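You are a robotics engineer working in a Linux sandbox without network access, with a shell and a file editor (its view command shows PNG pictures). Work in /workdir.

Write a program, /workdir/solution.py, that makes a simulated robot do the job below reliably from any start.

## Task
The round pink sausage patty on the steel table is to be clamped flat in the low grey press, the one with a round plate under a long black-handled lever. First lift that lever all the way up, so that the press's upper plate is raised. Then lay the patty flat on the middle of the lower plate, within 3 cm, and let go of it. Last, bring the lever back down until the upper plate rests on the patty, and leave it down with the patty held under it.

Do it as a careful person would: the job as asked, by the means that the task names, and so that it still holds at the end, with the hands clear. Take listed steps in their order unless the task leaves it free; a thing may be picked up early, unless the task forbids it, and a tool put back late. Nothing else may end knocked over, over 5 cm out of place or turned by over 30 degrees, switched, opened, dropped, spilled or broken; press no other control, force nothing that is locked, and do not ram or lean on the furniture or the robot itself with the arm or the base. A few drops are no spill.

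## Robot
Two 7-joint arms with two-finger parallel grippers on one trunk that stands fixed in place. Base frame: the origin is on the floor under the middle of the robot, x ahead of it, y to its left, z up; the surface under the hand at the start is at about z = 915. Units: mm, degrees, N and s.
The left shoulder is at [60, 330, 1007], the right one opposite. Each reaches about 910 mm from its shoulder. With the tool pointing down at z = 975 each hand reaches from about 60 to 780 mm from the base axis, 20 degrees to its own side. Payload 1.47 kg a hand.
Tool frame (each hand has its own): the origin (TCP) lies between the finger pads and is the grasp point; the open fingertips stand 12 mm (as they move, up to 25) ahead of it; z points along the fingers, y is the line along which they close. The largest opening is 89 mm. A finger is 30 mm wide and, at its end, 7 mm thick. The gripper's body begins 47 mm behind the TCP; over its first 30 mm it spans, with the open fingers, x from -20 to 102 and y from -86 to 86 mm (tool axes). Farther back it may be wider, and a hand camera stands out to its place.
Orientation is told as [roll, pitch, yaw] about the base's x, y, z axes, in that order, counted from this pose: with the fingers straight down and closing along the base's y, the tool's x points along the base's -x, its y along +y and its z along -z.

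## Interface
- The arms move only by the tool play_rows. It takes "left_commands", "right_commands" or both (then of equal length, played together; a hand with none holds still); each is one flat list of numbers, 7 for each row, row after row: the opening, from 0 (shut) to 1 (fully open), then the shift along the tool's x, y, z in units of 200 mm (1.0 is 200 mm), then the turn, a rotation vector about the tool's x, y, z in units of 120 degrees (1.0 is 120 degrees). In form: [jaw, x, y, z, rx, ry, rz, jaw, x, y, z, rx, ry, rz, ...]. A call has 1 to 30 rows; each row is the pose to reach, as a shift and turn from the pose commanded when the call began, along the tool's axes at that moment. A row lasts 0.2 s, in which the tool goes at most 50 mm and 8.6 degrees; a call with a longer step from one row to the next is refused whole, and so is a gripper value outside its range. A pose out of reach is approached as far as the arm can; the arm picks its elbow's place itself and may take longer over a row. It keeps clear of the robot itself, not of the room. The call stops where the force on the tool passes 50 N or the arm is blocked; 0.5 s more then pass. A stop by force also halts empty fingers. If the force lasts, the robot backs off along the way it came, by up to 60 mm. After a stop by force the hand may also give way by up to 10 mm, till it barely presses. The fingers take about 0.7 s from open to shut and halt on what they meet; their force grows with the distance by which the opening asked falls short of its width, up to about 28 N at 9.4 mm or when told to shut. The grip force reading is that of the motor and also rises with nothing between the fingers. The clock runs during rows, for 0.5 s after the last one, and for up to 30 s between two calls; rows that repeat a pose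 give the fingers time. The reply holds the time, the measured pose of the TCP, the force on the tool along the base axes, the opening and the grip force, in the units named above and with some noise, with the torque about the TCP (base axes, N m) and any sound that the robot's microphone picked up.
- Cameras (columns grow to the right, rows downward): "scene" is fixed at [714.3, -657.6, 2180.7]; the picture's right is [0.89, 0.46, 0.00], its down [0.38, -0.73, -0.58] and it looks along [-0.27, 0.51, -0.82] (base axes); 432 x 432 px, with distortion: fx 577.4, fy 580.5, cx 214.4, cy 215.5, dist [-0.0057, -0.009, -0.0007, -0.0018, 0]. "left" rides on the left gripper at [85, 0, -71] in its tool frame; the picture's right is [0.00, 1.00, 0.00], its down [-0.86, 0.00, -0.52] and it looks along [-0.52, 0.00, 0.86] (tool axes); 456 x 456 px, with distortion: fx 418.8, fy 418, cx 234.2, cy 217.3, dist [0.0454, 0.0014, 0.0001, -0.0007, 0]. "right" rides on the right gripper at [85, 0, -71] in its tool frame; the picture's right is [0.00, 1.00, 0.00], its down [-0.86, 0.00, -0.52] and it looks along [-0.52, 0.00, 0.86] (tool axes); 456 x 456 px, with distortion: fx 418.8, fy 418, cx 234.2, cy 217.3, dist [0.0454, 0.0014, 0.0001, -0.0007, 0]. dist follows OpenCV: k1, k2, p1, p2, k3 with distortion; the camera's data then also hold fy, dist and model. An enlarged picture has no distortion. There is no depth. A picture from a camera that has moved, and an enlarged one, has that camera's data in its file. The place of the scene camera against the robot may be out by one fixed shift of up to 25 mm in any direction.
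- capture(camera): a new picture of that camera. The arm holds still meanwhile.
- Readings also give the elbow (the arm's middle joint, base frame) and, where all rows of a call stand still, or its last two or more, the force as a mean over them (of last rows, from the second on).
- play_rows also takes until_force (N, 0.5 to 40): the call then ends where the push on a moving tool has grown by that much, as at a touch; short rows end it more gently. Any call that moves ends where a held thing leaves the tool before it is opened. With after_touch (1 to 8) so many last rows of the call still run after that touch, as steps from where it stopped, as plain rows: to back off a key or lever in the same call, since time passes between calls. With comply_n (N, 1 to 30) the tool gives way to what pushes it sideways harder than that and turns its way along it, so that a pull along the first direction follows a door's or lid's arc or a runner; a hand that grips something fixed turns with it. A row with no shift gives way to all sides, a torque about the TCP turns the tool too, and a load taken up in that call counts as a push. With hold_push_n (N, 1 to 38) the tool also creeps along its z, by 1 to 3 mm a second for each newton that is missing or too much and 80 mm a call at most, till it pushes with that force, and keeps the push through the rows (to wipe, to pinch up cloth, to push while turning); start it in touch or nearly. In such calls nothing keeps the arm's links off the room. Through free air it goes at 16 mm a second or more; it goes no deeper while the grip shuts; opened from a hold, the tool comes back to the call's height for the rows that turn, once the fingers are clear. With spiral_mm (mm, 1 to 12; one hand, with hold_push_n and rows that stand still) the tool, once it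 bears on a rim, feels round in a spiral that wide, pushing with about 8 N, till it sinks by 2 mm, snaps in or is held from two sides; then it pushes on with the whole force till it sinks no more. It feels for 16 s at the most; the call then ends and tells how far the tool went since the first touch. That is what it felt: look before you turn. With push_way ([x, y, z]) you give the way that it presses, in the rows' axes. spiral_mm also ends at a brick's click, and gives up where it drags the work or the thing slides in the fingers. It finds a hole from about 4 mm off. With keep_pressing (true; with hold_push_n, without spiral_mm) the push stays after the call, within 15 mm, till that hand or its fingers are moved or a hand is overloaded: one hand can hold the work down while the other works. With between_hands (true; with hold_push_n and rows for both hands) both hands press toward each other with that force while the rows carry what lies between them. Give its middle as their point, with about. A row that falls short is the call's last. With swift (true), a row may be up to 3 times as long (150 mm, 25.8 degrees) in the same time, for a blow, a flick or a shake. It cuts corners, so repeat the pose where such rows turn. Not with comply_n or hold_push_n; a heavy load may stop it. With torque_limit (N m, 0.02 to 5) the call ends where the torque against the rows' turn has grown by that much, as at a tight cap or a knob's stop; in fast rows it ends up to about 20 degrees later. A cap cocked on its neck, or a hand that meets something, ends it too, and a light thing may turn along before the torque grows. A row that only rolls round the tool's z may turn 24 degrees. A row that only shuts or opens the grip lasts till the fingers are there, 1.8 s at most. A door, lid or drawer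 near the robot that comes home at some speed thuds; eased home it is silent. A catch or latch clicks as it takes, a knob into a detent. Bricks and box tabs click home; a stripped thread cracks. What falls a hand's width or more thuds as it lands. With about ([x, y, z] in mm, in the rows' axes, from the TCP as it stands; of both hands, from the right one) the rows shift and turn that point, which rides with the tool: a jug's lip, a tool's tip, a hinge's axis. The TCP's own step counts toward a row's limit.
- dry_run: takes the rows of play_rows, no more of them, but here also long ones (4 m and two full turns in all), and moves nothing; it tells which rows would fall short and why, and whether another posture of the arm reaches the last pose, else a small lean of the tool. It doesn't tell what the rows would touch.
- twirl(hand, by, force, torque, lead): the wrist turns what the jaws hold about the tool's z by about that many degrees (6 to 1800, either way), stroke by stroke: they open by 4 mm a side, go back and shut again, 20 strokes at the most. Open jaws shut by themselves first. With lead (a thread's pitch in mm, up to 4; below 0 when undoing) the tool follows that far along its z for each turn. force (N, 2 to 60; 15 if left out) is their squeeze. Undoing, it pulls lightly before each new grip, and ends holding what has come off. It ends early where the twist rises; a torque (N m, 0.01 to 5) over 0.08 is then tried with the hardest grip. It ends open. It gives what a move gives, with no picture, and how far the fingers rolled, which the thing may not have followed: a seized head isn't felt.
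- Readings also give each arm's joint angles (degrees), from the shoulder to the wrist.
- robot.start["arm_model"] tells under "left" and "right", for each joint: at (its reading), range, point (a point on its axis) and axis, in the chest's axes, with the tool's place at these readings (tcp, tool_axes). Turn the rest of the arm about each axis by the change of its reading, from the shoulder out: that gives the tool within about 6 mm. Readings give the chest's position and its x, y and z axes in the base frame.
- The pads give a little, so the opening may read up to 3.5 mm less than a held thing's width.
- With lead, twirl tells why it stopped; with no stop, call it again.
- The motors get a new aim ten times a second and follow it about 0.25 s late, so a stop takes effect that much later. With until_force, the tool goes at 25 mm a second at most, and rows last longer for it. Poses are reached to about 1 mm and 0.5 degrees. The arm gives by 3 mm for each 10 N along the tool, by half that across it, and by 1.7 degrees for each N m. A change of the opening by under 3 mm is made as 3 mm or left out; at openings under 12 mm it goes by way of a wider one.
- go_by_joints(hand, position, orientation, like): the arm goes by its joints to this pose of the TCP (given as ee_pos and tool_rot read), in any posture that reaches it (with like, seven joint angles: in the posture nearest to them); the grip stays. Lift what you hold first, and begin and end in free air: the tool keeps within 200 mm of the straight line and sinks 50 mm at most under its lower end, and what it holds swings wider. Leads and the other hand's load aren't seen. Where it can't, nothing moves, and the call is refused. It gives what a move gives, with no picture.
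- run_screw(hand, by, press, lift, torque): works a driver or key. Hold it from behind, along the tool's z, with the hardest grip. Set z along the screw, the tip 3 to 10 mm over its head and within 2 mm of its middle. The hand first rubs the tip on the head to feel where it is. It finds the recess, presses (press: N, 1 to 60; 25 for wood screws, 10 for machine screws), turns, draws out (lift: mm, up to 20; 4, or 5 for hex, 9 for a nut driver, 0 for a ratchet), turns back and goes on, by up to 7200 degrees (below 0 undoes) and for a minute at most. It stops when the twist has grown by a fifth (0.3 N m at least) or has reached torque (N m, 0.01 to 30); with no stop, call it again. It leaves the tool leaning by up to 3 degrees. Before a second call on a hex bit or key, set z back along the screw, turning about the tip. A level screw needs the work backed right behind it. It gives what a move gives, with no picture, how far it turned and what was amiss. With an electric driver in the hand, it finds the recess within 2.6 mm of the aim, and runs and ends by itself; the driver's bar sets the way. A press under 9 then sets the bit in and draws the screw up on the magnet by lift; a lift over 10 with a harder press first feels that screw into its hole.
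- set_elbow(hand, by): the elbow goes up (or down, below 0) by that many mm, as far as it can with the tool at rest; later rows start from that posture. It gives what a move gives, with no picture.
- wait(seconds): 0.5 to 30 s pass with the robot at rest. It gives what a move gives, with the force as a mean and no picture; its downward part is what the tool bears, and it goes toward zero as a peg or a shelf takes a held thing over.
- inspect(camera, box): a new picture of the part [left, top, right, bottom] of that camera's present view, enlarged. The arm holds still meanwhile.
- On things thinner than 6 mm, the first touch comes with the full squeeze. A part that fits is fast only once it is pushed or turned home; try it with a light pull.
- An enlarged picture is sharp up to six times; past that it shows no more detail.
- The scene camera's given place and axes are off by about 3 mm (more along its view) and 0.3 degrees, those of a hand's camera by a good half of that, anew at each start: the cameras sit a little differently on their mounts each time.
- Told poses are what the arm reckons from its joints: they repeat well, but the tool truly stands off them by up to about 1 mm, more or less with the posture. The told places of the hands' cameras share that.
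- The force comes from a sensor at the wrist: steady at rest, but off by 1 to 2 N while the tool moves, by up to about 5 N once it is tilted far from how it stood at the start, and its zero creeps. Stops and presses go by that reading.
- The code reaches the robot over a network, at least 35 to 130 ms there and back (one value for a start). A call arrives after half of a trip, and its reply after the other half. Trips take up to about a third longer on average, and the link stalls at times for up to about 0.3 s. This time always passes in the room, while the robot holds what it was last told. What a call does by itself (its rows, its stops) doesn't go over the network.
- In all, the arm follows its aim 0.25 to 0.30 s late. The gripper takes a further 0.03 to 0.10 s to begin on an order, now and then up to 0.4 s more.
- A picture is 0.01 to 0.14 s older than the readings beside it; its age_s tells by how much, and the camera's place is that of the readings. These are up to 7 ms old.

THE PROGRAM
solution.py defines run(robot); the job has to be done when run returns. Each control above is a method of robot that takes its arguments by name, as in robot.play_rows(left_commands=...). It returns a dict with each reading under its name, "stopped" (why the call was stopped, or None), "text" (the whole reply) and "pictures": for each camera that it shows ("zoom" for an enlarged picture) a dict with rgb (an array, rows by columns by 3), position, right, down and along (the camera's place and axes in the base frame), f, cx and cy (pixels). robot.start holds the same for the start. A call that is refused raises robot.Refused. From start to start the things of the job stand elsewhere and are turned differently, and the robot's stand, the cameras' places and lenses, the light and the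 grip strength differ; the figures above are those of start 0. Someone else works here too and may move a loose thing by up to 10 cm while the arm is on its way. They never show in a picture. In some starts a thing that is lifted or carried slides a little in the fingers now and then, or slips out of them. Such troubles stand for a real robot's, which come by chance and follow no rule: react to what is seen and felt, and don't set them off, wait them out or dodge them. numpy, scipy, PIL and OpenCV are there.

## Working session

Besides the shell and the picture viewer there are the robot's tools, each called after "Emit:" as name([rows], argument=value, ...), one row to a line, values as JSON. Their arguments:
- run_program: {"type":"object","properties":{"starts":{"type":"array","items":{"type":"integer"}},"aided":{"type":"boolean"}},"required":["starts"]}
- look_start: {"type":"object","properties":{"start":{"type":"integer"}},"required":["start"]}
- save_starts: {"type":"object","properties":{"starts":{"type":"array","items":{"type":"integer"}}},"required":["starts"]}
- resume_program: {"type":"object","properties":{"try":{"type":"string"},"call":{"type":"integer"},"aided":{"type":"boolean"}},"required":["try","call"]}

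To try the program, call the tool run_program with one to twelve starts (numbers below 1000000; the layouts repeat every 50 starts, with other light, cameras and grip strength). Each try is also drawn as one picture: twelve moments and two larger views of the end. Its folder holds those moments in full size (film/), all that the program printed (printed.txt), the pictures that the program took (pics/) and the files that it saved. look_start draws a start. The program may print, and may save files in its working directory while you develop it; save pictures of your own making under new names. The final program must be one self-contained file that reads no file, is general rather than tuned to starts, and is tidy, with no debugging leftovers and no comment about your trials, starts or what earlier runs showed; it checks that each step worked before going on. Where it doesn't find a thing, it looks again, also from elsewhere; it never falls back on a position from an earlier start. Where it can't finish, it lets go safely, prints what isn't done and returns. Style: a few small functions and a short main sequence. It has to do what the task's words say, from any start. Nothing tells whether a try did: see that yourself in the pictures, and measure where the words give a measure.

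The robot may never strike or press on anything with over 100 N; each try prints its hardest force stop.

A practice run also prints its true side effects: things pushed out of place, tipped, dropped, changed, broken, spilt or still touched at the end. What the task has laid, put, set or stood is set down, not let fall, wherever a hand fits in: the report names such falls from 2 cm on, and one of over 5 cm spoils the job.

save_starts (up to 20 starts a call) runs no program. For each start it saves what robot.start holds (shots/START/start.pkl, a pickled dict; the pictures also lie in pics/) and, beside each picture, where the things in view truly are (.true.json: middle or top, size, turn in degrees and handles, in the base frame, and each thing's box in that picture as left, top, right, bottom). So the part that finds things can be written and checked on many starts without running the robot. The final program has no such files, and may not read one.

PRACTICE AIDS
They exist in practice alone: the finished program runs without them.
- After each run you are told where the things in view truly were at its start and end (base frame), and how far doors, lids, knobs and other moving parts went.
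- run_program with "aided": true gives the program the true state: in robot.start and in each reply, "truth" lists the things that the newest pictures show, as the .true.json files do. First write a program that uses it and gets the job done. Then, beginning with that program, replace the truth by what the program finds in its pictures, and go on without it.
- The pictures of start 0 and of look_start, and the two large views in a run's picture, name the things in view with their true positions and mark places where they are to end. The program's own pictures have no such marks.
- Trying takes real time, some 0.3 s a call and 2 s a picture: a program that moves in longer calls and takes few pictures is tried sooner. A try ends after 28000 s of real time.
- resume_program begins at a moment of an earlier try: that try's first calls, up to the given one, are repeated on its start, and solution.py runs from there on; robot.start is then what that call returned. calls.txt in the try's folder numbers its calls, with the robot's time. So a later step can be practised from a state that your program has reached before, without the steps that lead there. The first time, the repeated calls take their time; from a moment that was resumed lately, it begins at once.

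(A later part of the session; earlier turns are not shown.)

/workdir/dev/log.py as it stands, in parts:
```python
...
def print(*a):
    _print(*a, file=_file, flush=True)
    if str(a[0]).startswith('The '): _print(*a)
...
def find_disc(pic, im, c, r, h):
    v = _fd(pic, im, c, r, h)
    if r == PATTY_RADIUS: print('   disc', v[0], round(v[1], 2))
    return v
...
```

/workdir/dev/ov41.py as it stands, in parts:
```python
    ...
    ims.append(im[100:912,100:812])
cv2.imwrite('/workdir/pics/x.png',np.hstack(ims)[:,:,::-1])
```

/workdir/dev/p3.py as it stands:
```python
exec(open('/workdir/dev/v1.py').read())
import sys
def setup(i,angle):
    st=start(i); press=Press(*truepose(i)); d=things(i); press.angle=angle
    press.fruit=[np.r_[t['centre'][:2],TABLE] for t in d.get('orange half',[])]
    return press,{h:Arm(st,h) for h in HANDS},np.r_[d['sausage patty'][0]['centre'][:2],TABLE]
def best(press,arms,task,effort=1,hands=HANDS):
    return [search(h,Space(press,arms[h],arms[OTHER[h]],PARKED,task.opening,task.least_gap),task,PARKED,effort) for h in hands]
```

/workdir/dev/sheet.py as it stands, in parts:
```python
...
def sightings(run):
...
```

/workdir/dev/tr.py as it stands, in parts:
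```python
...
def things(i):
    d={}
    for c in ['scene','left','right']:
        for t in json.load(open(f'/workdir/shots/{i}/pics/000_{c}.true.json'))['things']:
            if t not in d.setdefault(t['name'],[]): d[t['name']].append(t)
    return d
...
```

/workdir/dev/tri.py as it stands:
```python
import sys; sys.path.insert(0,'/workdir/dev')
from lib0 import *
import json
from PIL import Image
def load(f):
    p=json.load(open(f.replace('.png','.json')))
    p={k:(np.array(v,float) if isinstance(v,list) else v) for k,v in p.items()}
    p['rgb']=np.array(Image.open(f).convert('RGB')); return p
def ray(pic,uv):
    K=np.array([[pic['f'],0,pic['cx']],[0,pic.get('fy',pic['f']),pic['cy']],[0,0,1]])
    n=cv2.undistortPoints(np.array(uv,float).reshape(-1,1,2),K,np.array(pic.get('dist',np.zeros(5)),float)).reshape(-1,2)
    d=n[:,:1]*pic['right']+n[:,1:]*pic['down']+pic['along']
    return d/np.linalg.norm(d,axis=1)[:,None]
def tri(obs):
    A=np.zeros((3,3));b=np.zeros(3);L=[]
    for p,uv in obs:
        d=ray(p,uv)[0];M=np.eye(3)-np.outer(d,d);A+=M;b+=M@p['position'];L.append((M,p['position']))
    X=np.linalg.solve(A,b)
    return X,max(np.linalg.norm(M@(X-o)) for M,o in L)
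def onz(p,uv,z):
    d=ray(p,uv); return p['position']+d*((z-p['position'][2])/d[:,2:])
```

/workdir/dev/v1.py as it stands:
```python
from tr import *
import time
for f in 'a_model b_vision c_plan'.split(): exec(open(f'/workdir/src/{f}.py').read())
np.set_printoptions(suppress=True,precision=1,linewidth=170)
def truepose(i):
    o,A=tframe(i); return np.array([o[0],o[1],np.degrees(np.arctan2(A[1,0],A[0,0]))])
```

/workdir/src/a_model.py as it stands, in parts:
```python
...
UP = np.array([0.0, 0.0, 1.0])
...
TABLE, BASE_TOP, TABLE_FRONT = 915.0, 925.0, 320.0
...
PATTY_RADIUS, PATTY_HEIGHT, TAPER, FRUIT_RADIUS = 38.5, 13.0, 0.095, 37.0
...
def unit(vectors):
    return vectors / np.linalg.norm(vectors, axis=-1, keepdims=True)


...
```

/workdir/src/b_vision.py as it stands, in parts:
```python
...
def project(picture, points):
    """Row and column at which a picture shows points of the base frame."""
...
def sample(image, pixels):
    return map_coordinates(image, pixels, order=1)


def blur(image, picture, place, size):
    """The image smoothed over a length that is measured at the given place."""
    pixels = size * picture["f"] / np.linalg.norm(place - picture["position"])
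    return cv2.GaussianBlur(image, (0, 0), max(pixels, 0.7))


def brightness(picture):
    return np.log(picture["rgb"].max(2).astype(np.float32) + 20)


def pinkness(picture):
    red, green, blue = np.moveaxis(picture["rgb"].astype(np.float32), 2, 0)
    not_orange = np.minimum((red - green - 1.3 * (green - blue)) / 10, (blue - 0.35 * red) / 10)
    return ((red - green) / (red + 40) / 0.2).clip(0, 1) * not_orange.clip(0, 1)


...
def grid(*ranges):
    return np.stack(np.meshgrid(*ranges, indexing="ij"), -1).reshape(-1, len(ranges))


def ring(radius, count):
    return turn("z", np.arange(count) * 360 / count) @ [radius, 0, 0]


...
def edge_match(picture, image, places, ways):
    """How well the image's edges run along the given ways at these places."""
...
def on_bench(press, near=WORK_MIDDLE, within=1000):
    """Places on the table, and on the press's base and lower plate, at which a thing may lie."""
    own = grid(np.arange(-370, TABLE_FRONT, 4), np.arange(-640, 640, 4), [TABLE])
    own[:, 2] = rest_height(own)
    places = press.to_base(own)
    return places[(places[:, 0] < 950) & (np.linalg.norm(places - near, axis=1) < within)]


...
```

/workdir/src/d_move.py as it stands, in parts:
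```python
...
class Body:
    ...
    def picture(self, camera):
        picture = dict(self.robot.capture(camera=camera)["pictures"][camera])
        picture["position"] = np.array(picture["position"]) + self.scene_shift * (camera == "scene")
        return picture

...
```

```bash
cd /workdir/dev && cat sheet.py | head -30; cat > pk.py <<'E'
from p3 import *
ims=[]
for a in sys.argv[1:]:
    r,n=a.split(':'); pic=load(glob.glob(f'/workdir/runs/{r}/pics/{n}_*.png')[0])
    ims.append(np.vstack([pic['rgb'],np.repeat((pinkness(pic)*255).astype(np.uint8)[...,None],3,2)]))
ims=[cv2.resize(i,(380,760)) for i in ims]
cv2.imwrite('/workdir/pics/x.png',np.hstack(ims)[:,:,::-1])
E
sed -i '1a import glob' pk.py; python3 pk.py 013_start37:092 013_start37:124 013_start30:122 013_start30:166 013_start80:103
```

```text
"""sheet.py out run:k ...  -> crops of the k-th hand picture with a patty sighting, with the fitted outline"""
exec(open('/workdir/dev/v1.py').read())
import sys,glob,re
from PIL import Image
def sightings(run):
    pics=[f for f in sorted(glob.glob(f'/workdir/runs/{run}/pics/*.png')) if not f.split('/')[-1].startswith('000')]
    log=f'/workdir/runs/{run}/log.txt'
    if not os.path.exists(log): log=f'/workdir/runs/{run}/printed.txt'
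    out=[];k=-1
    for l in open(log):
        if re.match(r'#\d+ capture',l): k+=1
        m=re.match(r'\s+disc \[(.*)\] (\S+)',l)
        if m: out.append((pics[k],np.array(m[1].split(),float),float(m[2])))
    return out
def crop(f,p,size=260,text='',extra=None):
    pic=load(f); r,c=project(pic,p+6*UP); R=60*pic['f']/np.linalg.norm(p-pic['position']); s=size/(2*R)
    im=cv2.warpAffine(pic['rgb'],np.array([[s,0,size/2-s*c],[0,s,size/2-s*r]]),(size,size),flags=cv2.INTER_CUBIC)
    for pp,col in [(p,(0,255,0))]+([(extra,(0,0,255))] if extra is not None else []):
      for h in (0,PATTY_HEIGHT):
        for y,x in project(pic,pp+h*UP+ring(PATTY_RADIUS,24)).T: cv2.circle(im,(int(size/2+s*(x-c)),int(size/2+s*(y-r))),1,col,-1)
    cv2.putText(im,text,(3,14),0,0.45,(255,255,0),1); return im
def sheet(ims,out,cols=5):
    while len(ims)%cols: ims.append(0*ims[0])
    Image.fromarray(np.vstack([np.hstack(ims[i:i+cols]) for i in range(0,len(ims),cols)])).save(out)
if __name__=='__main__':
    ims=[]
    for a in sys.argv[2:]:
        run,ks=a.split(':'); S=[s for s in sightings(run) if 'scene' not in s[0]]
        for k in map(int,ks.split(',')): ims.append(crop(S[k][0],S[k][1],text=f'{run[9:]}:{k} {S[k][2]}'))
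    sheet(ims,sys.argv[1])
```

View /workdir/pics/x.png

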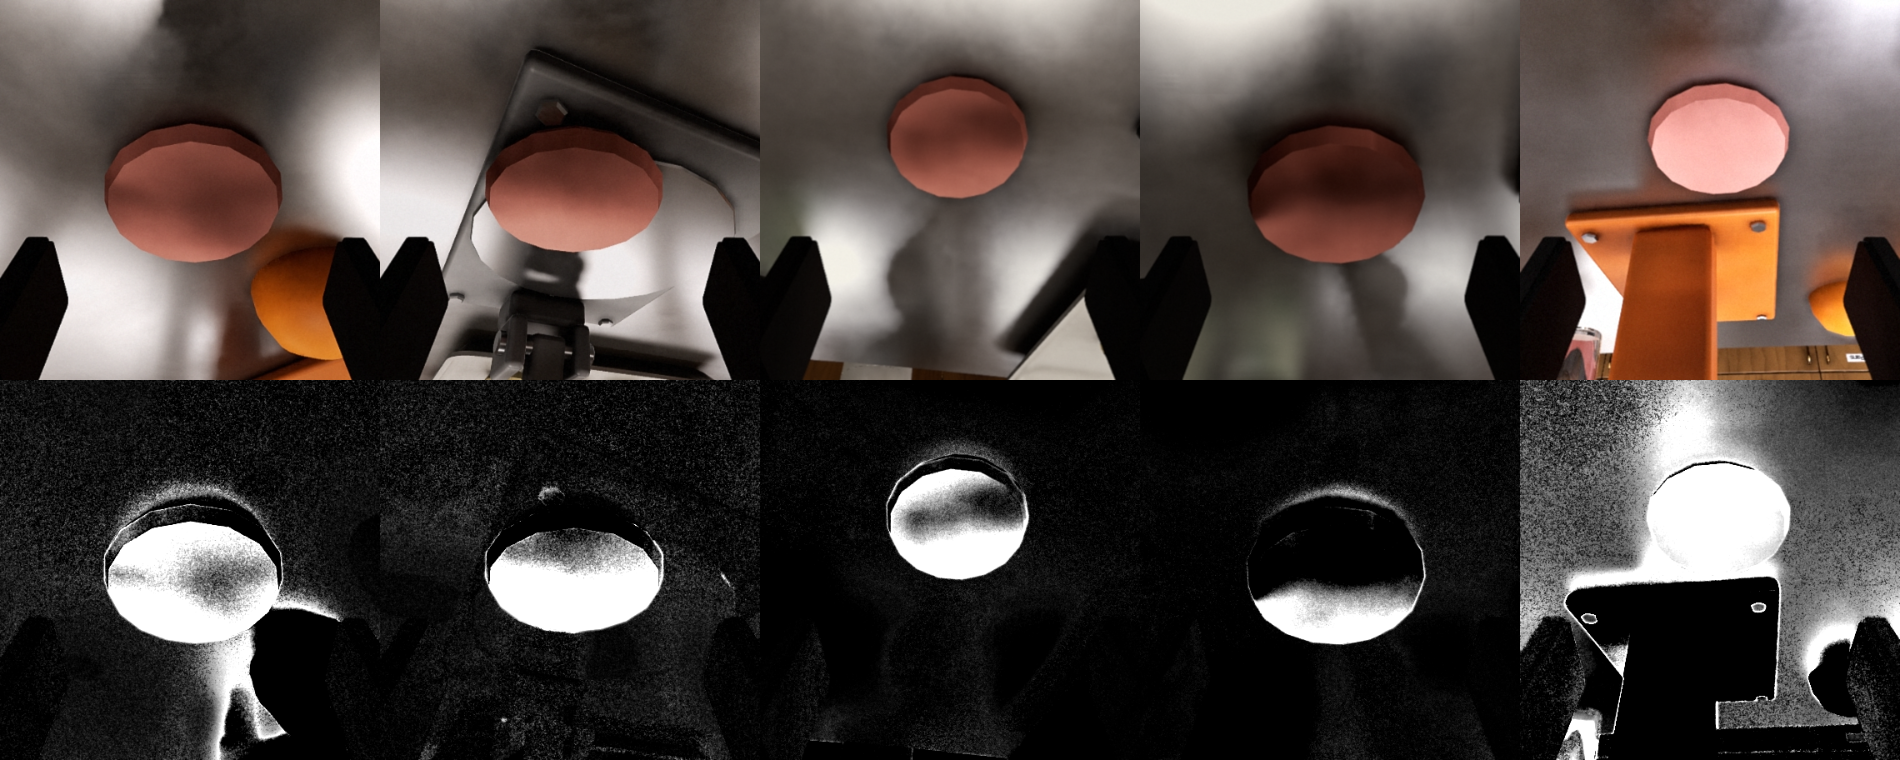

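```bash
cd /workdir/dev && cat tr.py; cat > col.py <<'E'
from sheet import *
import pickle
data=[]
for run in sorted(glob.glob('/workdir/runs/013*')):
    run=run.split('/')[-1]; seen=set()
    for f,p,s in sightings(run):
        if s<0.45: continue
        data.append((f,p))
        cam=f.split('_')[-1]
        if cam in seen and s>0.6: continue
        seen.add(cam)
        pic=load(f); rgb=pic['rgb'].astype(np.float32)
        px=project(pic,p+13*UP+np.r_[ring(10,6),ring(20,12),ring(28,18)])
        c=np.array([sample(rgb[...,k],px) for k in range(3)]).T; c=c[np.argsort(c[:,0])]
        L=np.log(rgb+10); ok=(rgb.max(2)>30)&(rgb.max(2)<240)
        cast=np.exp(np.median((L-L[...,1:2])[ok],0))
        d=(c+10)/cast-10
        print(run[9:],f[-13:-4],s,'cast',(cast*100).round(),'dark',c[3].round(),'light',c[-3].round(),'sat %.2f %.2f hue %.2f %.2f'%(*((d[:,0]-d[:,1])/(d[:,0]+20))[[3,-3]],*((d[:,1]-d[:,2])/(d[:,0]-d[:,2]))[[3,-3]]))
pickle.dump(data,open('data013.pkl','wb'))
E
python3 col.py
```

```text
from tri import *
import os
def things(i):
    d={}
    for c in ['scene','left','right']:
        for t in json.load(open(f'/workdir/shots/{i}/pics/000_{c}.true.json'))['things']:
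            if t not in d.setdefault(t['name'],[]): d[t['name']].append(t)
    return d
def tframe(i):
    d=things(i); L=d['tortilla press lever'][0]; piv=np.array(L['pivot']); u=np.array(L['handles'][0])-piv; u[2]=0; u/=np.linalg.norm(u)
    return np.array([piv[0],piv[1],0]),np.c_[u,np.cross([0,0,1],u),[0,0,1]]
def start(i): return pickle.load(open(f'/workdir/shots/{i}/start.pkl','rb'))
ALL=[i for i in range(50) if os.path.exists(f'/workdir/shots/{i}/start.pkl')]
22 024_scene 0.67 cast [108. 100.  99.] dark [33. 30. 32.] light [232. 163. 153.] sat -0.01 0.22 hue 0.87 0.14
22 082_right 1.0 cast [105. 100. 103.] dark [203. 138. 132.] light [240. 187. 182.] sat 0.26 0.16 hue 0.15 0.21
23 085_scene 0.67 cast [102. 100. 100.] dark [97. 60. 57.] light [226. 179. 171.] sat 0.30 0.18 hue 0.10 0.16
23 /095_left 0.69 cast [115. 100.  96.] dark [221. 157. 151.] light [235. 175. 167.] sat 0.17 0.13 hue -0.01 0.03
30 080_scene 1.0 cast [106. 100.  98.] dark [157. 140. 140.] light [210. 156. 145.] sat 0.04 0.19 hue -1.82 0.15
30 /089_left 1.0 cast [110. 100.  92.] dark [151.  85.  71.] light [194. 121. 103.] sat 0.33 0.28 hue 0.10 0.12
30 /102_left 0.58 cast [123. 100.  86.] dark [154.  85.  71.] light [215. 151. 130.] sat 0.27 0.11 hue 0.01 -0.14
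30 /122_left 0.56 cast [108. 100.  94.] dark [82. 40. 30.] light [176. 104.  89.] sat 0.37 0.32 hue 0.17 0.14
30 /123_left 0.56 cast [108. 100.  94.] dark [86. 42. 33.] light [181. 109.  91.] sat 0.37 0.31 hue 0.13 0.15
30 /154_left 0.56 cast [108. 100.  93.] dark [72. 31. 23.] light [153.  85.  71.] sat 0.40 0.35 hue 0.14 0.12
30 /155_left 0.56 cast [107. 100.  94.] dark [69. 30. 21.] light [146.  81.  67.] sat 0.41 0.35 hue 0.15 0.14
30 /163_left 0.56 cast [107. 100.  94.] dark [78. 35. 25.] light [173. 100.  85.] sat 0.41 0.33 hue 0.16 0.13
30 /166_left 0.47 cast [108. 100.  94.] dark [49. 21. 14.] light [137.  74.  61.] sat 0.37 0.35 hue 0.18 0.15
30 /168_left 0.56 cast [107. 100.  94.] dark [73. 34. 26.] light [166.  95.  80.] sat 0.38 0.34 hue 0.14 0.13
30 /179_left 0.58 cast [109. 100.  94.] dark [42. 15.  9.] light [170. 101.  86.] sat 0.39 0.31 hue 0.17 0.15
36 074_scene 1.0 cast [113. 100.  98.] dark [180. 168. 173.] light [247. 180. 173.] sat -0.06 0.16 hue 0.49 0.07
36 079_right 1.0 cast [102. 100. 106.] dark [152.  92.  89.] light [206. 140. 138.] sat 0.34 0.28 hue 0.13 0.14
37 026_scene 0.78 cast [114. 100.  91.] dark [117. 107.  99.] light [255. 209. 191.] sat -0.05 0.06 hue 0.35 -0.21
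37 /089_left 0.64 cast [111. 100.  93.] dark [147.  78.  66.] light [224. 147. 126.] sat 0.35 0.24 hue 0.11 0.16
37 /124_left 0.53 cast [110. 100.  94.] dark [94. 46. 38.] light [207. 146. 127.] sat 0.37 0.20 hue 0.11 0.19
41 077_scene 0.97 cast [109. 100.  97.] dark [165. 129. 126.] light [222. 158. 149.] sat 0.12 0.20 hue -0.03 0.10
41 /087_left 1.0 cast [104. 100. 103.] dark [151.  91.  86.] light [186. 118. 114.] sat 0.33 0.31 hue 0.12 0.11
57 087_scene 0.61 cast [107. 100.  96.] dark [209. 176. 170.] light [253. 230. 223.] sat 0.09 0.02 hue -0.07 -0.91
57 095_right 1.0 cast [103. 100.  98.] dark [177. 116. 109.] light [188. 125. 117.] sat 0.29 0.28 hue 0.08 0.10
57 100_right 0.58 cast [103. 100.  99.] dark [2. 3. 2.] light [175. 117. 109.] sat -0.07 0.28 hue -0.62 0.10
73 115_scene 0.64 cast [106. 100.  95.] dark [143.  82.  56.] light [255. 200. 191.] sat 0.34 0.15 hue 0.30 -0.02
73 122_right 0.81 cast [113. 100.  95.] dark [209. 128. 114.] light [217. 137. 123.] sat 0.27 0.25 hue 0.13 0.11
73 /147_left 0.86 cast [119. 100.  95.] dark [237. 181. 174.] light [247. 195. 187.] sat 0.08 0.05 hue -0.17 -0.21
73 /149_left 0.58 cast [122. 100.  94.] dark [184. 123. 115.] light [227. 177. 171.] sat 0.16 0.03 hue 0.01 -2.46
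8 073_scene 0.97 cast [ 99. 100. 104.] dark [131. 117. 121.] light [252. 215. 216.] sat 0.10 0.15 hue 0.07 0.15
8 /082_left 1.0 cast [ 95. 100. 107.] dark [90. 55. 56.] light [151. 101. 103.] sat 0.35 0.32 hue 0.08 0.09
8 /084_left 0.56 cast [ 96. 100. 107.] dark [0. 0. 0.] light [183. 135. 138.] sat 0.02 0.26 hue 0.61 0.11
80 083_scene 0.58 cast [105. 100. 100.] dark [153. 112. 107.] light [207. 147. 141.] sat 0.20 0.23 hue 0.14 0.13
80 /090_left 1.0 cast [109. 100.  99.] dark [188. 117. 111.] light [226. 160. 153.] sat 0.28 0.21 hue 0.10 0.11
80 /103_left 0.5 cast [117. 100.  95.] dark [248. 173. 164.] light [255. 199. 192.] sat 0.16 0.07 hue -0.04 -0.38
9 074_scene 1.0 cast [107. 100. 100.] dark [163. 100.  98.] light [241. 173. 170.] sat 0.30 0.21 hue 0.05 0.07
9 079_right 1.0 cast [113. 100. 102.] dark [112.  58.  54.] light [189. 112. 108.] sat 0.34 0.29 hue 0.11 0.11
```

```bash
cd /workdir/dev && cat > ev2.py <<'E'
from p3 import *
import pickle,glob
old=pinkness
def new(picture):
    red, green, blue = np.moveaxis(cv2.blur(picture["rgb"].astype(np.float32),(1,1)), 2, 0)
    not_orange = np.minimum((red - green - 1.3 * (green - blue)) / 10, (blue + 14 - 0.42 * red) / 6)
    usual = np.interp(red, [40, 140, 230, 255], [22, 60, 60, 36])
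    return (((red - green) / usual - LO) / (HI-LO)).clip(0, 1) * not_orange.clip(0, 1)
def refine(picture,place):
    out=ring(1,48); rims=np.r_[PATTY_RADIUS*out,(1-TAPER)*PATTY_RADIUS*out+PATTY_HEIGHT*UP]
    centres=place+grid(*[np.arange(-9,10)]*2,[0])
    image=blur(np.log(picture['rgb'][...,1].astype(np.float32)+20),picture,place,0.7)
    m=edge_match(picture,image,centres[:,None]+rims,np.cross(UP,rims))
    image=blur(brightness(picture),picture,place,0.7)
    m2=edge_match(picture,image,centres[:,None]+rims,np.cross(UP,rims))
    return centres[m.argmax()],m.max(),centres[m2.argmax()],m2.max()
LO,HI=0.25,0.75
if __name__=='__main__':
  for f,p in pickle.load(open('data013.pkl','rb')):
    i=int(f.split('start')[1].split('/')[0]); t=np.r_[things(i%50)['sausage patty'][0]['centre'][:2],TABLE]
    pic=load(f); C=p+grid(np.arange(-30,31,4),np.arange(-30,31,4),[0])
    a,sa=find_disc(pic,old(pic),C,PATTY_RADIUS,PATTY_HEIGHT); b,sb=find_disc(pic,new(pic),C,PATTY_RADIUS,PATTY_HEIGHT)
    c,m,c2,m2=refine(pic,b); w=unit((pic['position']-p)*[1,1,0]); W=np.c_[w,np.cross(UP,w)]
    r=t if np.linalg.norm(p-t)<15 and 'scene' not in f else c
    print(i,f[-13:-4],'%.2f %.2f edge %.2f %.2f'%(sa,sb,m,m2),'T' if r is t else ' ',(a-r)@W,(b-r)@W,(c-r)@W,(c2-r)@W)
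E
python3 ev2.py
```

```text
22 024_scene 0.67 0.67 edge 0.09 0.11   [-4.4 -0.4] [-4.5  0.2] [0. 0.] [-5.7  2.1]
22 077_scene 0.61 1.00 edge 0.22 0.24   [ 2.3 -2.4] [ 2.2 -0.1] [0. 0.] [1.4 0.4]
22 082_right 1.00 1.00 edge 0.13 0.14 T [ 1.1 -2.6] [ 0.4 -2.5] [ 1.4 -2.9] [ 1.4 -2.9]
22 085_right 1.00 1.00 edge 0.14 0.13 T [ 1.7 -2.2] [ 2.  -2.3] [ 2.  -2.3] [ 2.  -2.3]
22 096_right 1.00 1.00 edge 0.17 0.17   [-1.2  0. ] [0. 0.] [0. 0.] [0. 0.]
23 085_scene 0.64 0.61 edge 0.09 0.11   [-5.1 -5.7] [-4.  -8.3] [0. 0.] [-5.  -8.1]
23 /095_left 0.69 0.75 edge 0.17 0.16 T [-0.3 -0.7] [ 2.  -0.6] [ 4.  -0.7] [ 4.  -0.7]
23 /097_left 0.67 0.61 edge 0.08 0.09 T [-1.7 -1.1] [ 4.4 -0.8] [-1.6 -0.6] [-1.6 -0.6]
23 /110_left 1.00 1.00 edge 0.18 0.17   [-0.9  0.4] [-0.9  0.4] [0. 0.] [0. 0.]
23 /119_left 1.00 1.00 edge 0.12 0.15   [-1.4 -0.9] [-1.3 -0.6] [0. 0.] [ 0.6 -1.3]
23 /121_left 0.72 1.00 edge 0.11 0.09   [0.3 0.3] [-0.9  0.3] [0. 0.] [0. 0.]
23 /132_left 1.00 1.00 edge 0.15 0.17   [-2.1  0.3] [-1.4  0.2] [0. 0.] [0. 0.]
30 080_scene 1.00 1.00 edge 0.13 0.18   [-3.7  0.1] [-4.   0.3] [0. 0.] [-7.   0.6]
30 /089_left 1.00 1.00 edge 0.23 0.20 T [2.2 0.5] [ 3.  -0.7] [1.3 0.9] [1.3 0.9]
30 /091_left 1.00 1.00 edge 0.17 0.17   [ 0.4 -0.1] [0. 0.] [0. 0.] [0. 0.]
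30 /093_left 0.97 1.00 edge 0.19 0.19   [-0.   0.4] [-0.5  0.9] [0. 0.] [0. 0.]
30 /100_left 0.61 0.64 edge 0.16 0.16   [0.7 0.6] [-1.3  0.6] [0. 0.] [0. 0.]
30 /102_left 0.58 0.61 edge 0.10 0.10   [2.6 1.2] [0.6 1.3] [0. 0.] [0. 0.]
30 /114_left 0.72 1.00 edge 0.18 0.17   [0.6 0.2] [-0.8  0.6] [0. 0.] [0. 0.]
30 /122_left 0.56 1.00 edge 0.12 0.14   [-0.2  0.4] [-1.9  0.7] [0. 0.] [-0.9  0.4]
30 /123_left 0.56 1.00 edge 0.12 0.14   [-0.3  0.3] [-1.9  0.7] [0. 0.] [-0.9  0.4]
30 /134_left 0.78 1.00 edge 0.17 0.18   [ 0.2 -0.8] [-1.  -0.2] [0. 0.] [0. 0.]
30 /137_left 0.67 0.97 edge 0.07 0.08   [ 0.3 -2. ] [ 0.5 -1.9] [0. 0.] [ 0.2 -1. ]
30 /146_left 0.81 0.81 edge 0.11 0.11   [-0.5 -1.1] [0. 0.] [0. 0.] [ 0.5 -0.9]
30 /154_left 0.56 1.00 edge 0.13 0.15   [ 0.2 -0.8] [-2.  -0.4] [0. 0.] [0. 0.]
30 /155_left 0.56 1.00 edge 0.13 0.14   [-0.1  0.3] [-2.2  0.5] [0. 0.] [0. 0.]
30 /163_left 0.58 1.00 edge 0.13 0.15   [-1.3  1. ] [-2.  -0.3] [0. 0.] [0. 0.]
30 /166_left 0.47 1.00 edge 0.09 0.09   [0.2 0.7] [-0.1  1. ] [0. 0.] [0. 0.]
30 /168_left 0.56 1.00 edge 0.13 0.15   [-1.3  0.8] [-2.  -0.3] [0. 0.] [0. 0.]
30 /176_left 1.00 1.00 edge 0.22 0.22   [1.  0.2] [-1.   0.2] [0. 0.] [0. 0.]
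30 /179_left 0.56 1.00 edge 0.15 0.15   [-1.3 -0.6] [ 1.  -0.2] [0. 0.] [0. 0.]
30 /189_left 0.97 1.00 edge 0.23 0.21   [-0.8  0.7] [0.9 0.5] [0. 0.] [0. 0.]
36 074_scene 1.00 1.00 edge 0.22 0.22   [-1.2  0.3] [-1.4  0. ] [0. 0.] [0. 0.]
36 079_right 1.00 1.00 edge 0.16 0.17 T [1.  0.7] [2.  1.1] [2.6 0.4] [2.6 0.4]
36 081_right 0.86 1.00 edge 0.09 0.12 T [-0.1  0.2] [0.3 1.1] [2.4 1.7] [0.3 1.1]
36 093_right 1.00 1.00 edge 0.15 0.16   [-2.6 -0. ] [-1.4  0.1] [0. 0.] [0. 0.]
37 026_scene 0.75 1.00 edge 0.27 0.29   [ 1.  -4.1] [ 3.2 -0.3] [0. 0.] [0. 0.]
37 083_scene 0.81 1.00 edge 0.27 0.28   [ 0.6 -4. ] [ 3.2 -0.3] [0. 0.] [0. 0.]
37 /089_left 0.61 0.94 edge 0.16 0.17 T [ 2.5 -1.6] [ 1.5 -0.9] [ 2.9 -0.9] [ 3.7 -1.6]
37 /092_left 0.61 0.92 edge 0.12 0.10 T [-8.8 -1.2] [ 4.  -1.6] [ 4.  -1.6] [ 4.  -0.2]
37 /094_left 0.67 1.00 edge 0.17 0.17 T [ 1.8 -0.6] [ 1.4 -0.8] [ 2.8 -0.8] [ 3.5 -1.5]
37 /099_left 0.69 1.00 edge 0.14 0.11 T [ 4.6 -2.1] [ 2.6 -1.5] [ 3.6 -1.5] [ 3.6 -1.5]
37 /101_left 0.78 1.00 edge 0.11 0.10 T [ 6.9 -2.2] [ 5.2 -2.3] [ 4.2 -1.4] [12.2 -2. ]
37 /111_left 0.69 1.00 edge 0.17 0.18   [-1.2 -0.9] [-2.2 -0.4] [0. 0.] [0. 0.]
37 /116_left 0.75 1.00 edge 0.15 0.17   [-1.4 -0.7] [-1.4  0.2] [0. 0.] [0. 0.]
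37 /117_left 0.78 1.00 edge 0.14 0.17   [-1.5 -1.4] [-1.6 -1.2] [0. 0.] [ 0.6 -0.8]
37 /122_left 0.67 1.00 edge 0.15 0.16   [-0.8 -0.5] [-2.2  0.1] [0. 0.] [0. 0.]
37 /124_left 0.53 1.00 edge 0.11 0.10   [-0.   0.6] [-4.5  0.2] [0. 0.] [-0.9  0.5]
37 /135_left 0.67 1.00 edge 0.16 0.17   [-0.4 -0.6] [-1.4  0.1] [0. 0.] [0. 0.]
41 077_scene 0.97 1.00 edge 0.27 0.26   [-0.6 -0.4] [-1.  -0.3] [0. 0.] [1.  0.3]
41 /087_left 1.00 1.00 edge 0.22 0.19 T [1.  0.2] [0.2 1. ] [1.  0.4] [1.  0.4]
41 /090_left 1.00 1.00 edge 0.20 0.17 T [ 0.9 -0.2] [0.2 0. ] [ 1.5 -0.5] [1.2 0.4]
41 /096_left 1.00 1.00 edge 0.21 0.20 T [-1.2  0.3] [-0.8 -0.6] [-1.2  0.3] [-1.2  0.3]
41 /106_left 0.86 0.97 edge 0.13 0.12 T [2.7 1.9] [1.6 1.5] [2.9 0.9] [2.5 1.9]
41 /108_left 0.92 0.89 edge 0.09 0.08 T [6.7 1.4] [7. 1.] [5.4 2.5] [5.4 2.5]
41 127_scene 0.97 1.00 edge 0.27 0.26   [-1.2 -0.6] [-1.9 -0.6] [0. 0.] [0. 0.]
41 /135_left 0.86 0.97 edge 0.14 0.13 T [3.2 1.8] [1.8 1.2] [2.7 1.6] [2.7 1.6]
41 /137_left 0.94 0.89 edge 0.09 0.09 T [6.5 1.6] [6.9 0.9] [5.  0.2] [5.  0.2]
41 155_scene 0.94 1.00 edge 0.27 0.26   [-0.9  0.6] [-1.3  0.6] [0. 0.] [-0.3  1. ]
41 /162_left 1.00 1.00 edge 0.22 0.19 T [ 0.8 -0.2] [0.4 0.4] [ 0.2 -1. ] [ 0.2 -1. ]
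41 /164_left 1.00 1.00 edge 0.21 0.17 T [ 0.8 -0.2] [ 0.9 -0. ] [ 1.3 -0.9] [ 0.9 -0. ]
41 180_scene 0.94 1.00 edge 0.27 0.26   [-1.2 -0.7] [-1.9 -0.6] [0. 0.] [0. 0.]
41 /190_left 0.86 0.97 edge 0.13 0.13 T [3.  2.1] [1.6 1.5] [2.9 0.9] [2.  0.6]
41 /192_left 0.89 0.89 edge 0.10 0.09 T [6.7 1.4] [6.9 0.9] [5.6 1.5] [5.6 1.5]
41 210_scene 0.97 1.00 edge 0.27 0.26   [-0.8 -0.1] [-1.  -0.3] [0. 0.] [0. 0.]
41 /219_left 1.00 1.00 edge 0.22 0.19 T [ 1.  -0.5] [0.8 0.5] [ 1.3 -0.4] [ 0.4 -0.8]
41 /221_left 1.00 1.00 edge 0.20 0.18 T [ 1.7 -0.1] [ 0.9 -0.1] [ 0.9 -0.1] [ 0.9 -0.1]
41 235_scene 0.97 0.97 edge 0.27 0.26   [-0.6 -0.2] [-1.  -0.3] [0. 0.] [0. 0.]
41 /243_left 0.86 0.94 edge 0.13 0.12 T [1.7 1.5] [0.4 1. ] [1.4 1.4] [1.4 1.4]
41 /245_left 0.97 0.97 edge 0.10 0.09 T [4.5 1. ] [4.4 1. ] [3.1 1.6] [ 2.8 -0.6]
41 262_scene 0.97 0.97 edge 0.27 0.26   [-1.1  0.7] [-1.3  0.6] [0. 0.] [-0.3  1. ]
41 /267_left 1.00 1.00 edge 0.21 0.19 T [2.  0.1] [1.7 1. ] [2.2 0.1] [3.1 0.5]
41 /270_left 1.00 1.00 edge 0.20 0.17 T [2.  0.3] [1.9 0.6] [3.2 0. ] [2.8 1. ]
41 /275_left 1.00 1.00 edge 0.22 0.19 T [-1.9  1.3] [-2.2  0.3] [-2.   1.3] [-2.   1.3]
41 /284_left 0.86 1.00 edge 0.14 0.12 T [2.4 1.2] [1.2 1.2] [1.2 1.2] [1.2 1.2]
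41 /286_left 1.00 1.00 edge 0.10 0.09 T [5.  1.2] [4.4 1.4] [3.5 1.2] [ 2.7 -0. ]
41 303_scene 0.97 0.97 edge 0.27 0.26   [-0.8 -0.3] [-1.  -0.3] [0. 0.] [0. 0.]
41 /310_left 0.89 0.94 edge 0.13 0.12 T [1.8 1.3] [0.2 0.8] [1.1 1.1] [1.1 1.1]
41 /312_left 0.94 1.00 edge 0.11 0.09 T [2.9 1.6] [2.2 1. ] [2.2 1. ] [2.6 0.1]
57 087_scene 0.64 0.89 edge 0.19 0.14   [-5.3  0.3] [-6.  1.] [0. 0.] [0. 0.]
57 095_right 1.00 1.00 edge 0.18 0.17 T [-0.5 -0. ] [ 0.3 -0.3] [ 0.3 -0.3] [ 0.3 -0.3]
57 100_right 0.58 0.58 edge 0.12 0.12   [ 0.  -1.1] [-1.3 -0.5] [0. 0.] [0. 0.]
57 106_right 1.00 1.00 edge 0.13 0.14   [-1.  -0.4] [-1.2 -0.7] [0. 0.] [-1.2 -0.7]
57 108_right 1.00 1.00 edge 0.12 0.11   [-1.7 -0.6] [-1.2 -0.8] [0. 0.] [0. 0.]
57 119_right 0.92 0.94 edge 0.15 0.16   [-1.8  0.5] [-2.7  0.7] [0. 0.] [-1.4  0.3]
57 129_right 1.00 1.00 edge 0.16 0.16   [-0.7  0.1] [0. 0.] [0. 0.] [0. 0.]
57 132_right 1.00 1.00 edge 0.15 0.14   [-0.3  1. ] [0.5 0.8] [0. 0.] [0.5 0.8]
57 142_right 1.00 1.00 edge 0.18 0.15   [-0.3 -0.6] [-0.1 -1. ] [0. 0.] [ 1.  -0.1]
73 115_scene 0.64 0.69 edge 0.14 0.14   [-1.4 -2.3] [-1.4  0.2] [0. 0.] [-0.6  0.8]
73 122_right 0.81 0.83 edge 0.16 0.16 T [-2.   2.1] [-2.6  1. ] [-6.2  0.8] [-7.   0.2]
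73 124_right 0.86 1.00 edge 0.13 0.14 T [-1.  2.] [-1.5  0.8] [-2.9  1. ] [-2.9  1. ]
73 134_right 0.89 1.00 edge 0.16 0.17   [ 3.6 -0.8] [ 3.6 -0.4] [0. 0.] [0. 0.]
73 /147_left 0.86 0.86 edge 0.14 0.14   [-2.3  0.3] [-1.   0.1] [0. 0.] [0. 0.]
73 /149_left 0.53 0.81 edge 0.09 0.10   [ 3.  -0.1] [0. 0.] [0. 0.] [0. 0.]
73 /159_left 1.00 1.00 edge 0.17 0.16   [-2.4 -0.2] [-1.   0.2] [0. 0.] [0. 0.]
73 /167_left 1.00 1.00 edge 0.13 0.14   [-1.5 -0.5] [-2.2 -0.2] [0. 0.] [-8.9 -0.6]
73 /169_left 0.83 1.00 edge 0.11 0.10   [-1.8  0.5] [-2.2 -0.1] [0. 0.] [0. 0.]
73 /178_left 1.00 1.00 edge 0.15 0.16   [-2.2 -0.1] [-2.8 -0.3] [0. 0.] [0. 0.]
73 /184_left 0.81 1.00 edge 0.10 0.12   [-1.7 -0.4] [-1.3 -0.6] [0. 0.] [-0.3 -0.9]
73 /186_left 0.61 1.00 edge 0.14 0.10   [-0.9  1.2] [-1.9  0.6] [0. 0.] [0.3 1. ]
73 /196_left 1.00 1.00 edge 0.14 0.15   [-1.8 -0.1] [-1.4  0.2] [0. 0.] [0. 0.]
8 073_scene 0.97 1.00 edge 0.27 0.29   [2.8 1. ] [2.8 0.1] [0. 0.] [0. 0.]
8 /082_left 1.00 1.00 edge 0.14 0.15 T [ 2.4 -1.8] [ 3.  -2.7] [ 3.9 -3.2] [ 4.4 -2.3]
8 /084_left 0.56 0.56 edge 0.09 0.07   [-1.4  0.7] [-1.2  0.8] [0. 0.] [0. 0.]
8 /086_left 0.83 0.83 edge 0.14 0.14   [-1.3 -0.4] [-1.  -0.1] [0. 0.] [0. 0.]
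8 /091_left 1.00 1.00 edge 0.15 0.16   [-1.6  0.6] [-1.4  0.3] [0. 0.] [0. 0.]
8 /093_left 0.92 0.94 edge 0.10 0.11   [-0.9 -0.4] [-0.9 -0.5] [0. 0.] [0. 0.]
8 /105_left 1.00 1.00 edge 0.15 0.16   [-0.6 -0.5] [-0.4 -0.9] [0. 0.] [0. 0.]
80 083_scene 0.58 0.92 edge 0.33 0.35   [3.  6.4] [5.  0.7] [0. 0.] [0. 0.]
80 /090_left 1.00 1.00 edge 0.21 0.20 T [-2.   3.7] [-1.6  3.6] [-1.7  2.2] [-1.   2.8]
80 /093_left 0.67 0.69 edge 0.13 0.12   [-0.7 -0.5] [-2.9 -0.7] [0. 0.] [0. 0.]
80 /095_left 0.83 0.89 edge 0.17 0.17   [-0.9 -0.4] [-0.9 -0.4] [0. 0.] [-0.9 -0.4]
80 /103_left 0.50 0.56 edge 0.18 0.16   [-5.3 -1.1] [-1.  0.] [0. 0.] [0. 0.]
80 /106_left 0.64 0.61 edge 0.13 0.12   [1.2 0. ] [-4.  -0.1] [0. 0.] [0. 0.]
80 /118_left 1.00 1.00 edge 0.18 0.17   [-1.9  0.1] [-1.   0.2] [0. 0.] [0. 0.]
80 /125_left 0.75 1.00 edge 0.14 0.16   [-1.2 -0.2] [-1.9 -0.7] [0. 0.] [0. 0.]
80 /128_left 0.64 1.00 edge 0.10 0.09   [1.1 0.9] [0. 0.] [0. 0.] [0. 0.]
80 /138_left 0.83 1.00 edge 0.16 0.17   [-2.2 -0.2] [-2.2 -0.4] [0. 0.] [0. 0.]
9 074_scene 1.00 1.00 edge 0.28 0.26   [-0.9  0.2] [-1.  -0.2] [0. 0.] [0. 0.]
9 079_right 1.00 1.00 edge 0.24 0.19 T [0.7 2.1] [0.9 2.7] [0.3 1.9] [0.3 1.9]
9 082_right 0.86 1.00 edge 0.19 0.17 T [0.5 0.5] [0.4 0.4] [ 1.2 -0.2] [ 1.2 -0.2]
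9 094_right 1.00 1.00 edge 0.25 0.22   [-1.1  0.6] [-0.7  0.7] [0. 0.] [0. 0.]
```

```bash
cd /workdir/dev && cat > ev3.py <<'E'
from p3 import *
import pickle,glob
old=pinkness
def mk(LO,HI,k,sm):
  def new(picture):
    rgb=picture["rgb"].astype(np.float32)
    red, green, blue = np.moveaxis(rgb, 2, 0)
    usual = np.interp(red, [40, 140, 230, 255], [22, 60, 60, 36])
    if sm:
        return (((red - green - k*(green-blue)) / usual - LO) / (HI-LO)).clip(0, 1) * ((blue + 14 - 0.42 * red) / 6).clip(0, 1)
    not_orange = np.minimum((red - green - k * (green - blue)) / 10, (blue + 14 - 0.42 * red) / 6)
    return (((red - green) / usual - LO) / (HI-LO)).clip(0, 1) * not_orange.clip(0, 1)
  return new
V={'old':old,'a':mk(.25,.75,1.3,0),'b':mk(.25,1,1.3,0),'c':mk(.3,.9,1.8,0),'d':mk(.15,.7,1,1),'e':mk(.2,.8,.8,1)}
data=pickle.load(open('data013.pkl','rb'))
items=[(f,int(f.split('start')[1].split('/')[0])%50,p) for f,p in data]
items+=[(f'/workdir/shots/{i}/pics/000_scene.png',i,None) for i in ALL]
res=[]
for f,i,p in items[int(sys.argv[1])::2]:
    press,_,t=setup(i,5); pic=load(f)
    if p is None: p=t
    P=on_bench(press); near=np.linalg.norm(P-p,axis=1)
    row=[]
    for k,fn in V.items():
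        im=fn(pic); row.append((find_disc(pic,im,P[near<50],PATTY_RADIUS,PATTY_HEIGHT)[1],find_disc(pic,im,P[near>110],PATTY_RADIUS,PATTY_HEIGHT)[1]))
    res.append((f,row))
pickle.dump((list(V),res),open(f'/tmp/ev3_{sys.argv[1]}.pkl','wb'))
E
python3 ev3.py 0 & python3 ev3.py 1; wait; cat > ev3r.py <<'E'
import pickle,numpy as np
np.set_printoptions(precision=2,linewidth=200)
n,a=pickle.load(open('/tmp/ev3_0.pkl','rb')); a+=pickle.load(open('/tmp/ev3_1.pkl','rb'))[1]
for name,sel in (('hand',lambda f:'scene' not in f),('scene runs',lambda f:'scene' in f and 'runs' in f),('scene starts',lambda f:'shots' in f)):
    R=np.array([r for f,r in a if sel(f)]); print(name,len(R))
    for k,v in enumerate(n): print(' ',v,'true',np.sort(R[:,k,0])[:14],'false',np.sort(R[:,k,1])[::-1][:8])
E
python3 ev3r.py
```

```text
hand 102
  old true [0.47 0.5  0.53 0.53 0.56 0.56 0.56 0.56 0.56 0.56 0.56 0.58 0.58 0.58] false [0.47 0.47 0.44 0.42 0.42 0.42 0.39 0.36]
  a true [0.53 0.56 0.58 0.58 0.61 0.61 0.64 0.69 0.75 0.81 0.81 0.83 0.83 0.86] false [0.47 0.44 0.44 0.42 0.42 0.42 0.39 0.39]
  b true [0.56 0.58 0.64 0.67 0.69 0.69 0.69 0.78 0.78 0.81 0.83 0.83 0.86 0.89] false [0.44 0.39 0.36 0.36 0.36 0.36 0.36 0.33]
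  c true [0.56 0.58 0.64 0.67 0.69 0.69 0.72 0.75 0.78 0.81 0.81 0.83 0.86 0.89] false [0.42 0.39 0.33 0.33 0.33 0.33 0.31 0.28]
  d true [0.56 0.58 0.64 0.67 0.72 0.72 0.72 0.78 0.78 0.81 0.81 0.83 0.86 0.92] false [0.39 0.33 0.31 0.31 0.31 0.31 0.28 0.28]
  e true [0.56 0.58 0.67 0.69 0.69 0.72 0.81 0.81 0.81 0.81 0.83 0.86 0.86 0.94] false [0.36 0.36 0.33 0.33 0.33 0.31 0.31 0.31]
scene runs 20
  old true [0.58 0.61 0.61 0.64 0.67 0.67 0.81 0.81 0.97 0.97 0.97 0.97 0.97 0.97] false [0.58 0.53 0.5  0.5  0.47 0.44 0.42 0.36]
  a true [0.61 0.67 0.67 0.86 0.89 0.94 0.97 0.97 0.97 1.   1.   1.   1.   1.  ] false [0.69 0.56 0.56 0.44 0.39 0.36 0.36 0.36]
  b true [0.5  0.61 0.64 0.64 0.94 0.94 0.94 0.97 0.97 0.97 0.97 1.   1.   1.  ] false [0.61 0.58 0.5  0.39 0.36 0.36 0.33 0.33]
  c true [0.64 0.64 0.67 0.67 0.97 1.   1.   1.   1.   1.   1.   1.   1.   1.  ] false [0.36 0.36 0.36 0.33 0.33 0.33 0.33 0.33]
  d true [0.64 0.67 0.69 0.83 0.94 1.   1.   1.   1.   1.   1.   1.   1.   1.  ] false [0.42 0.39 0.36 0.33 0.31 0.31 0.31 0.31]
  e true [0.61 0.61 0.67 0.67 1.   1.   1.   1.   1.   1.   1.   1.   1.   1.  ] false [0.42 0.36 0.36 0.33 0.33 0.31 0.31 0.28]
scene starts 49
  old true [0.58 0.64 0.64 0.64 0.64 0.67 0.69 0.69 0.75 0.75 0.78 0.81 0.81 0.81] false [0.67 0.56 0.5  0.47 0.47 0.44 0.44 0.42]
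  a true [0.61 0.69 0.78 0.78 0.89 0.92 0.92 0.94 0.94 0.94 0.97 0.97 0.97 0.97] false [0.67 0.5  0.47 0.44 0.44 0.39 0.39 0.39]
  b true [0.61 0.67 0.75 0.86 0.86 0.92 0.94 0.94 0.94 0.97 0.97 1.   1.   1.  ] false [0.67 0.47 0.42 0.42 0.39 0.39 0.39 0.39]
  c true [0.64 0.67 0.83 0.83 0.86 0.89 0.92 0.94 0.94 0.97 0.97 0.97 0.97 1.  ] false [0.58 0.47 0.44 0.36 0.36 0.33 0.33 0.33]
  d true [0.61 0.69 0.78 0.89 0.92 0.92 0.92 0.94 0.94 0.97 0.97 0.97 1.   1.  ] false [0.47 0.44 0.44 0.44 0.39 0.39 0.39 0.39]
  e true [0.61 0.67 0.75 0.83 0.89 0.94 0.94 0.94 0.94 0.94 0.97 1.   1.   1.  ] false [0.47 0.44 0.42 0.39 0.39 0.36 0.36 0.36]
```

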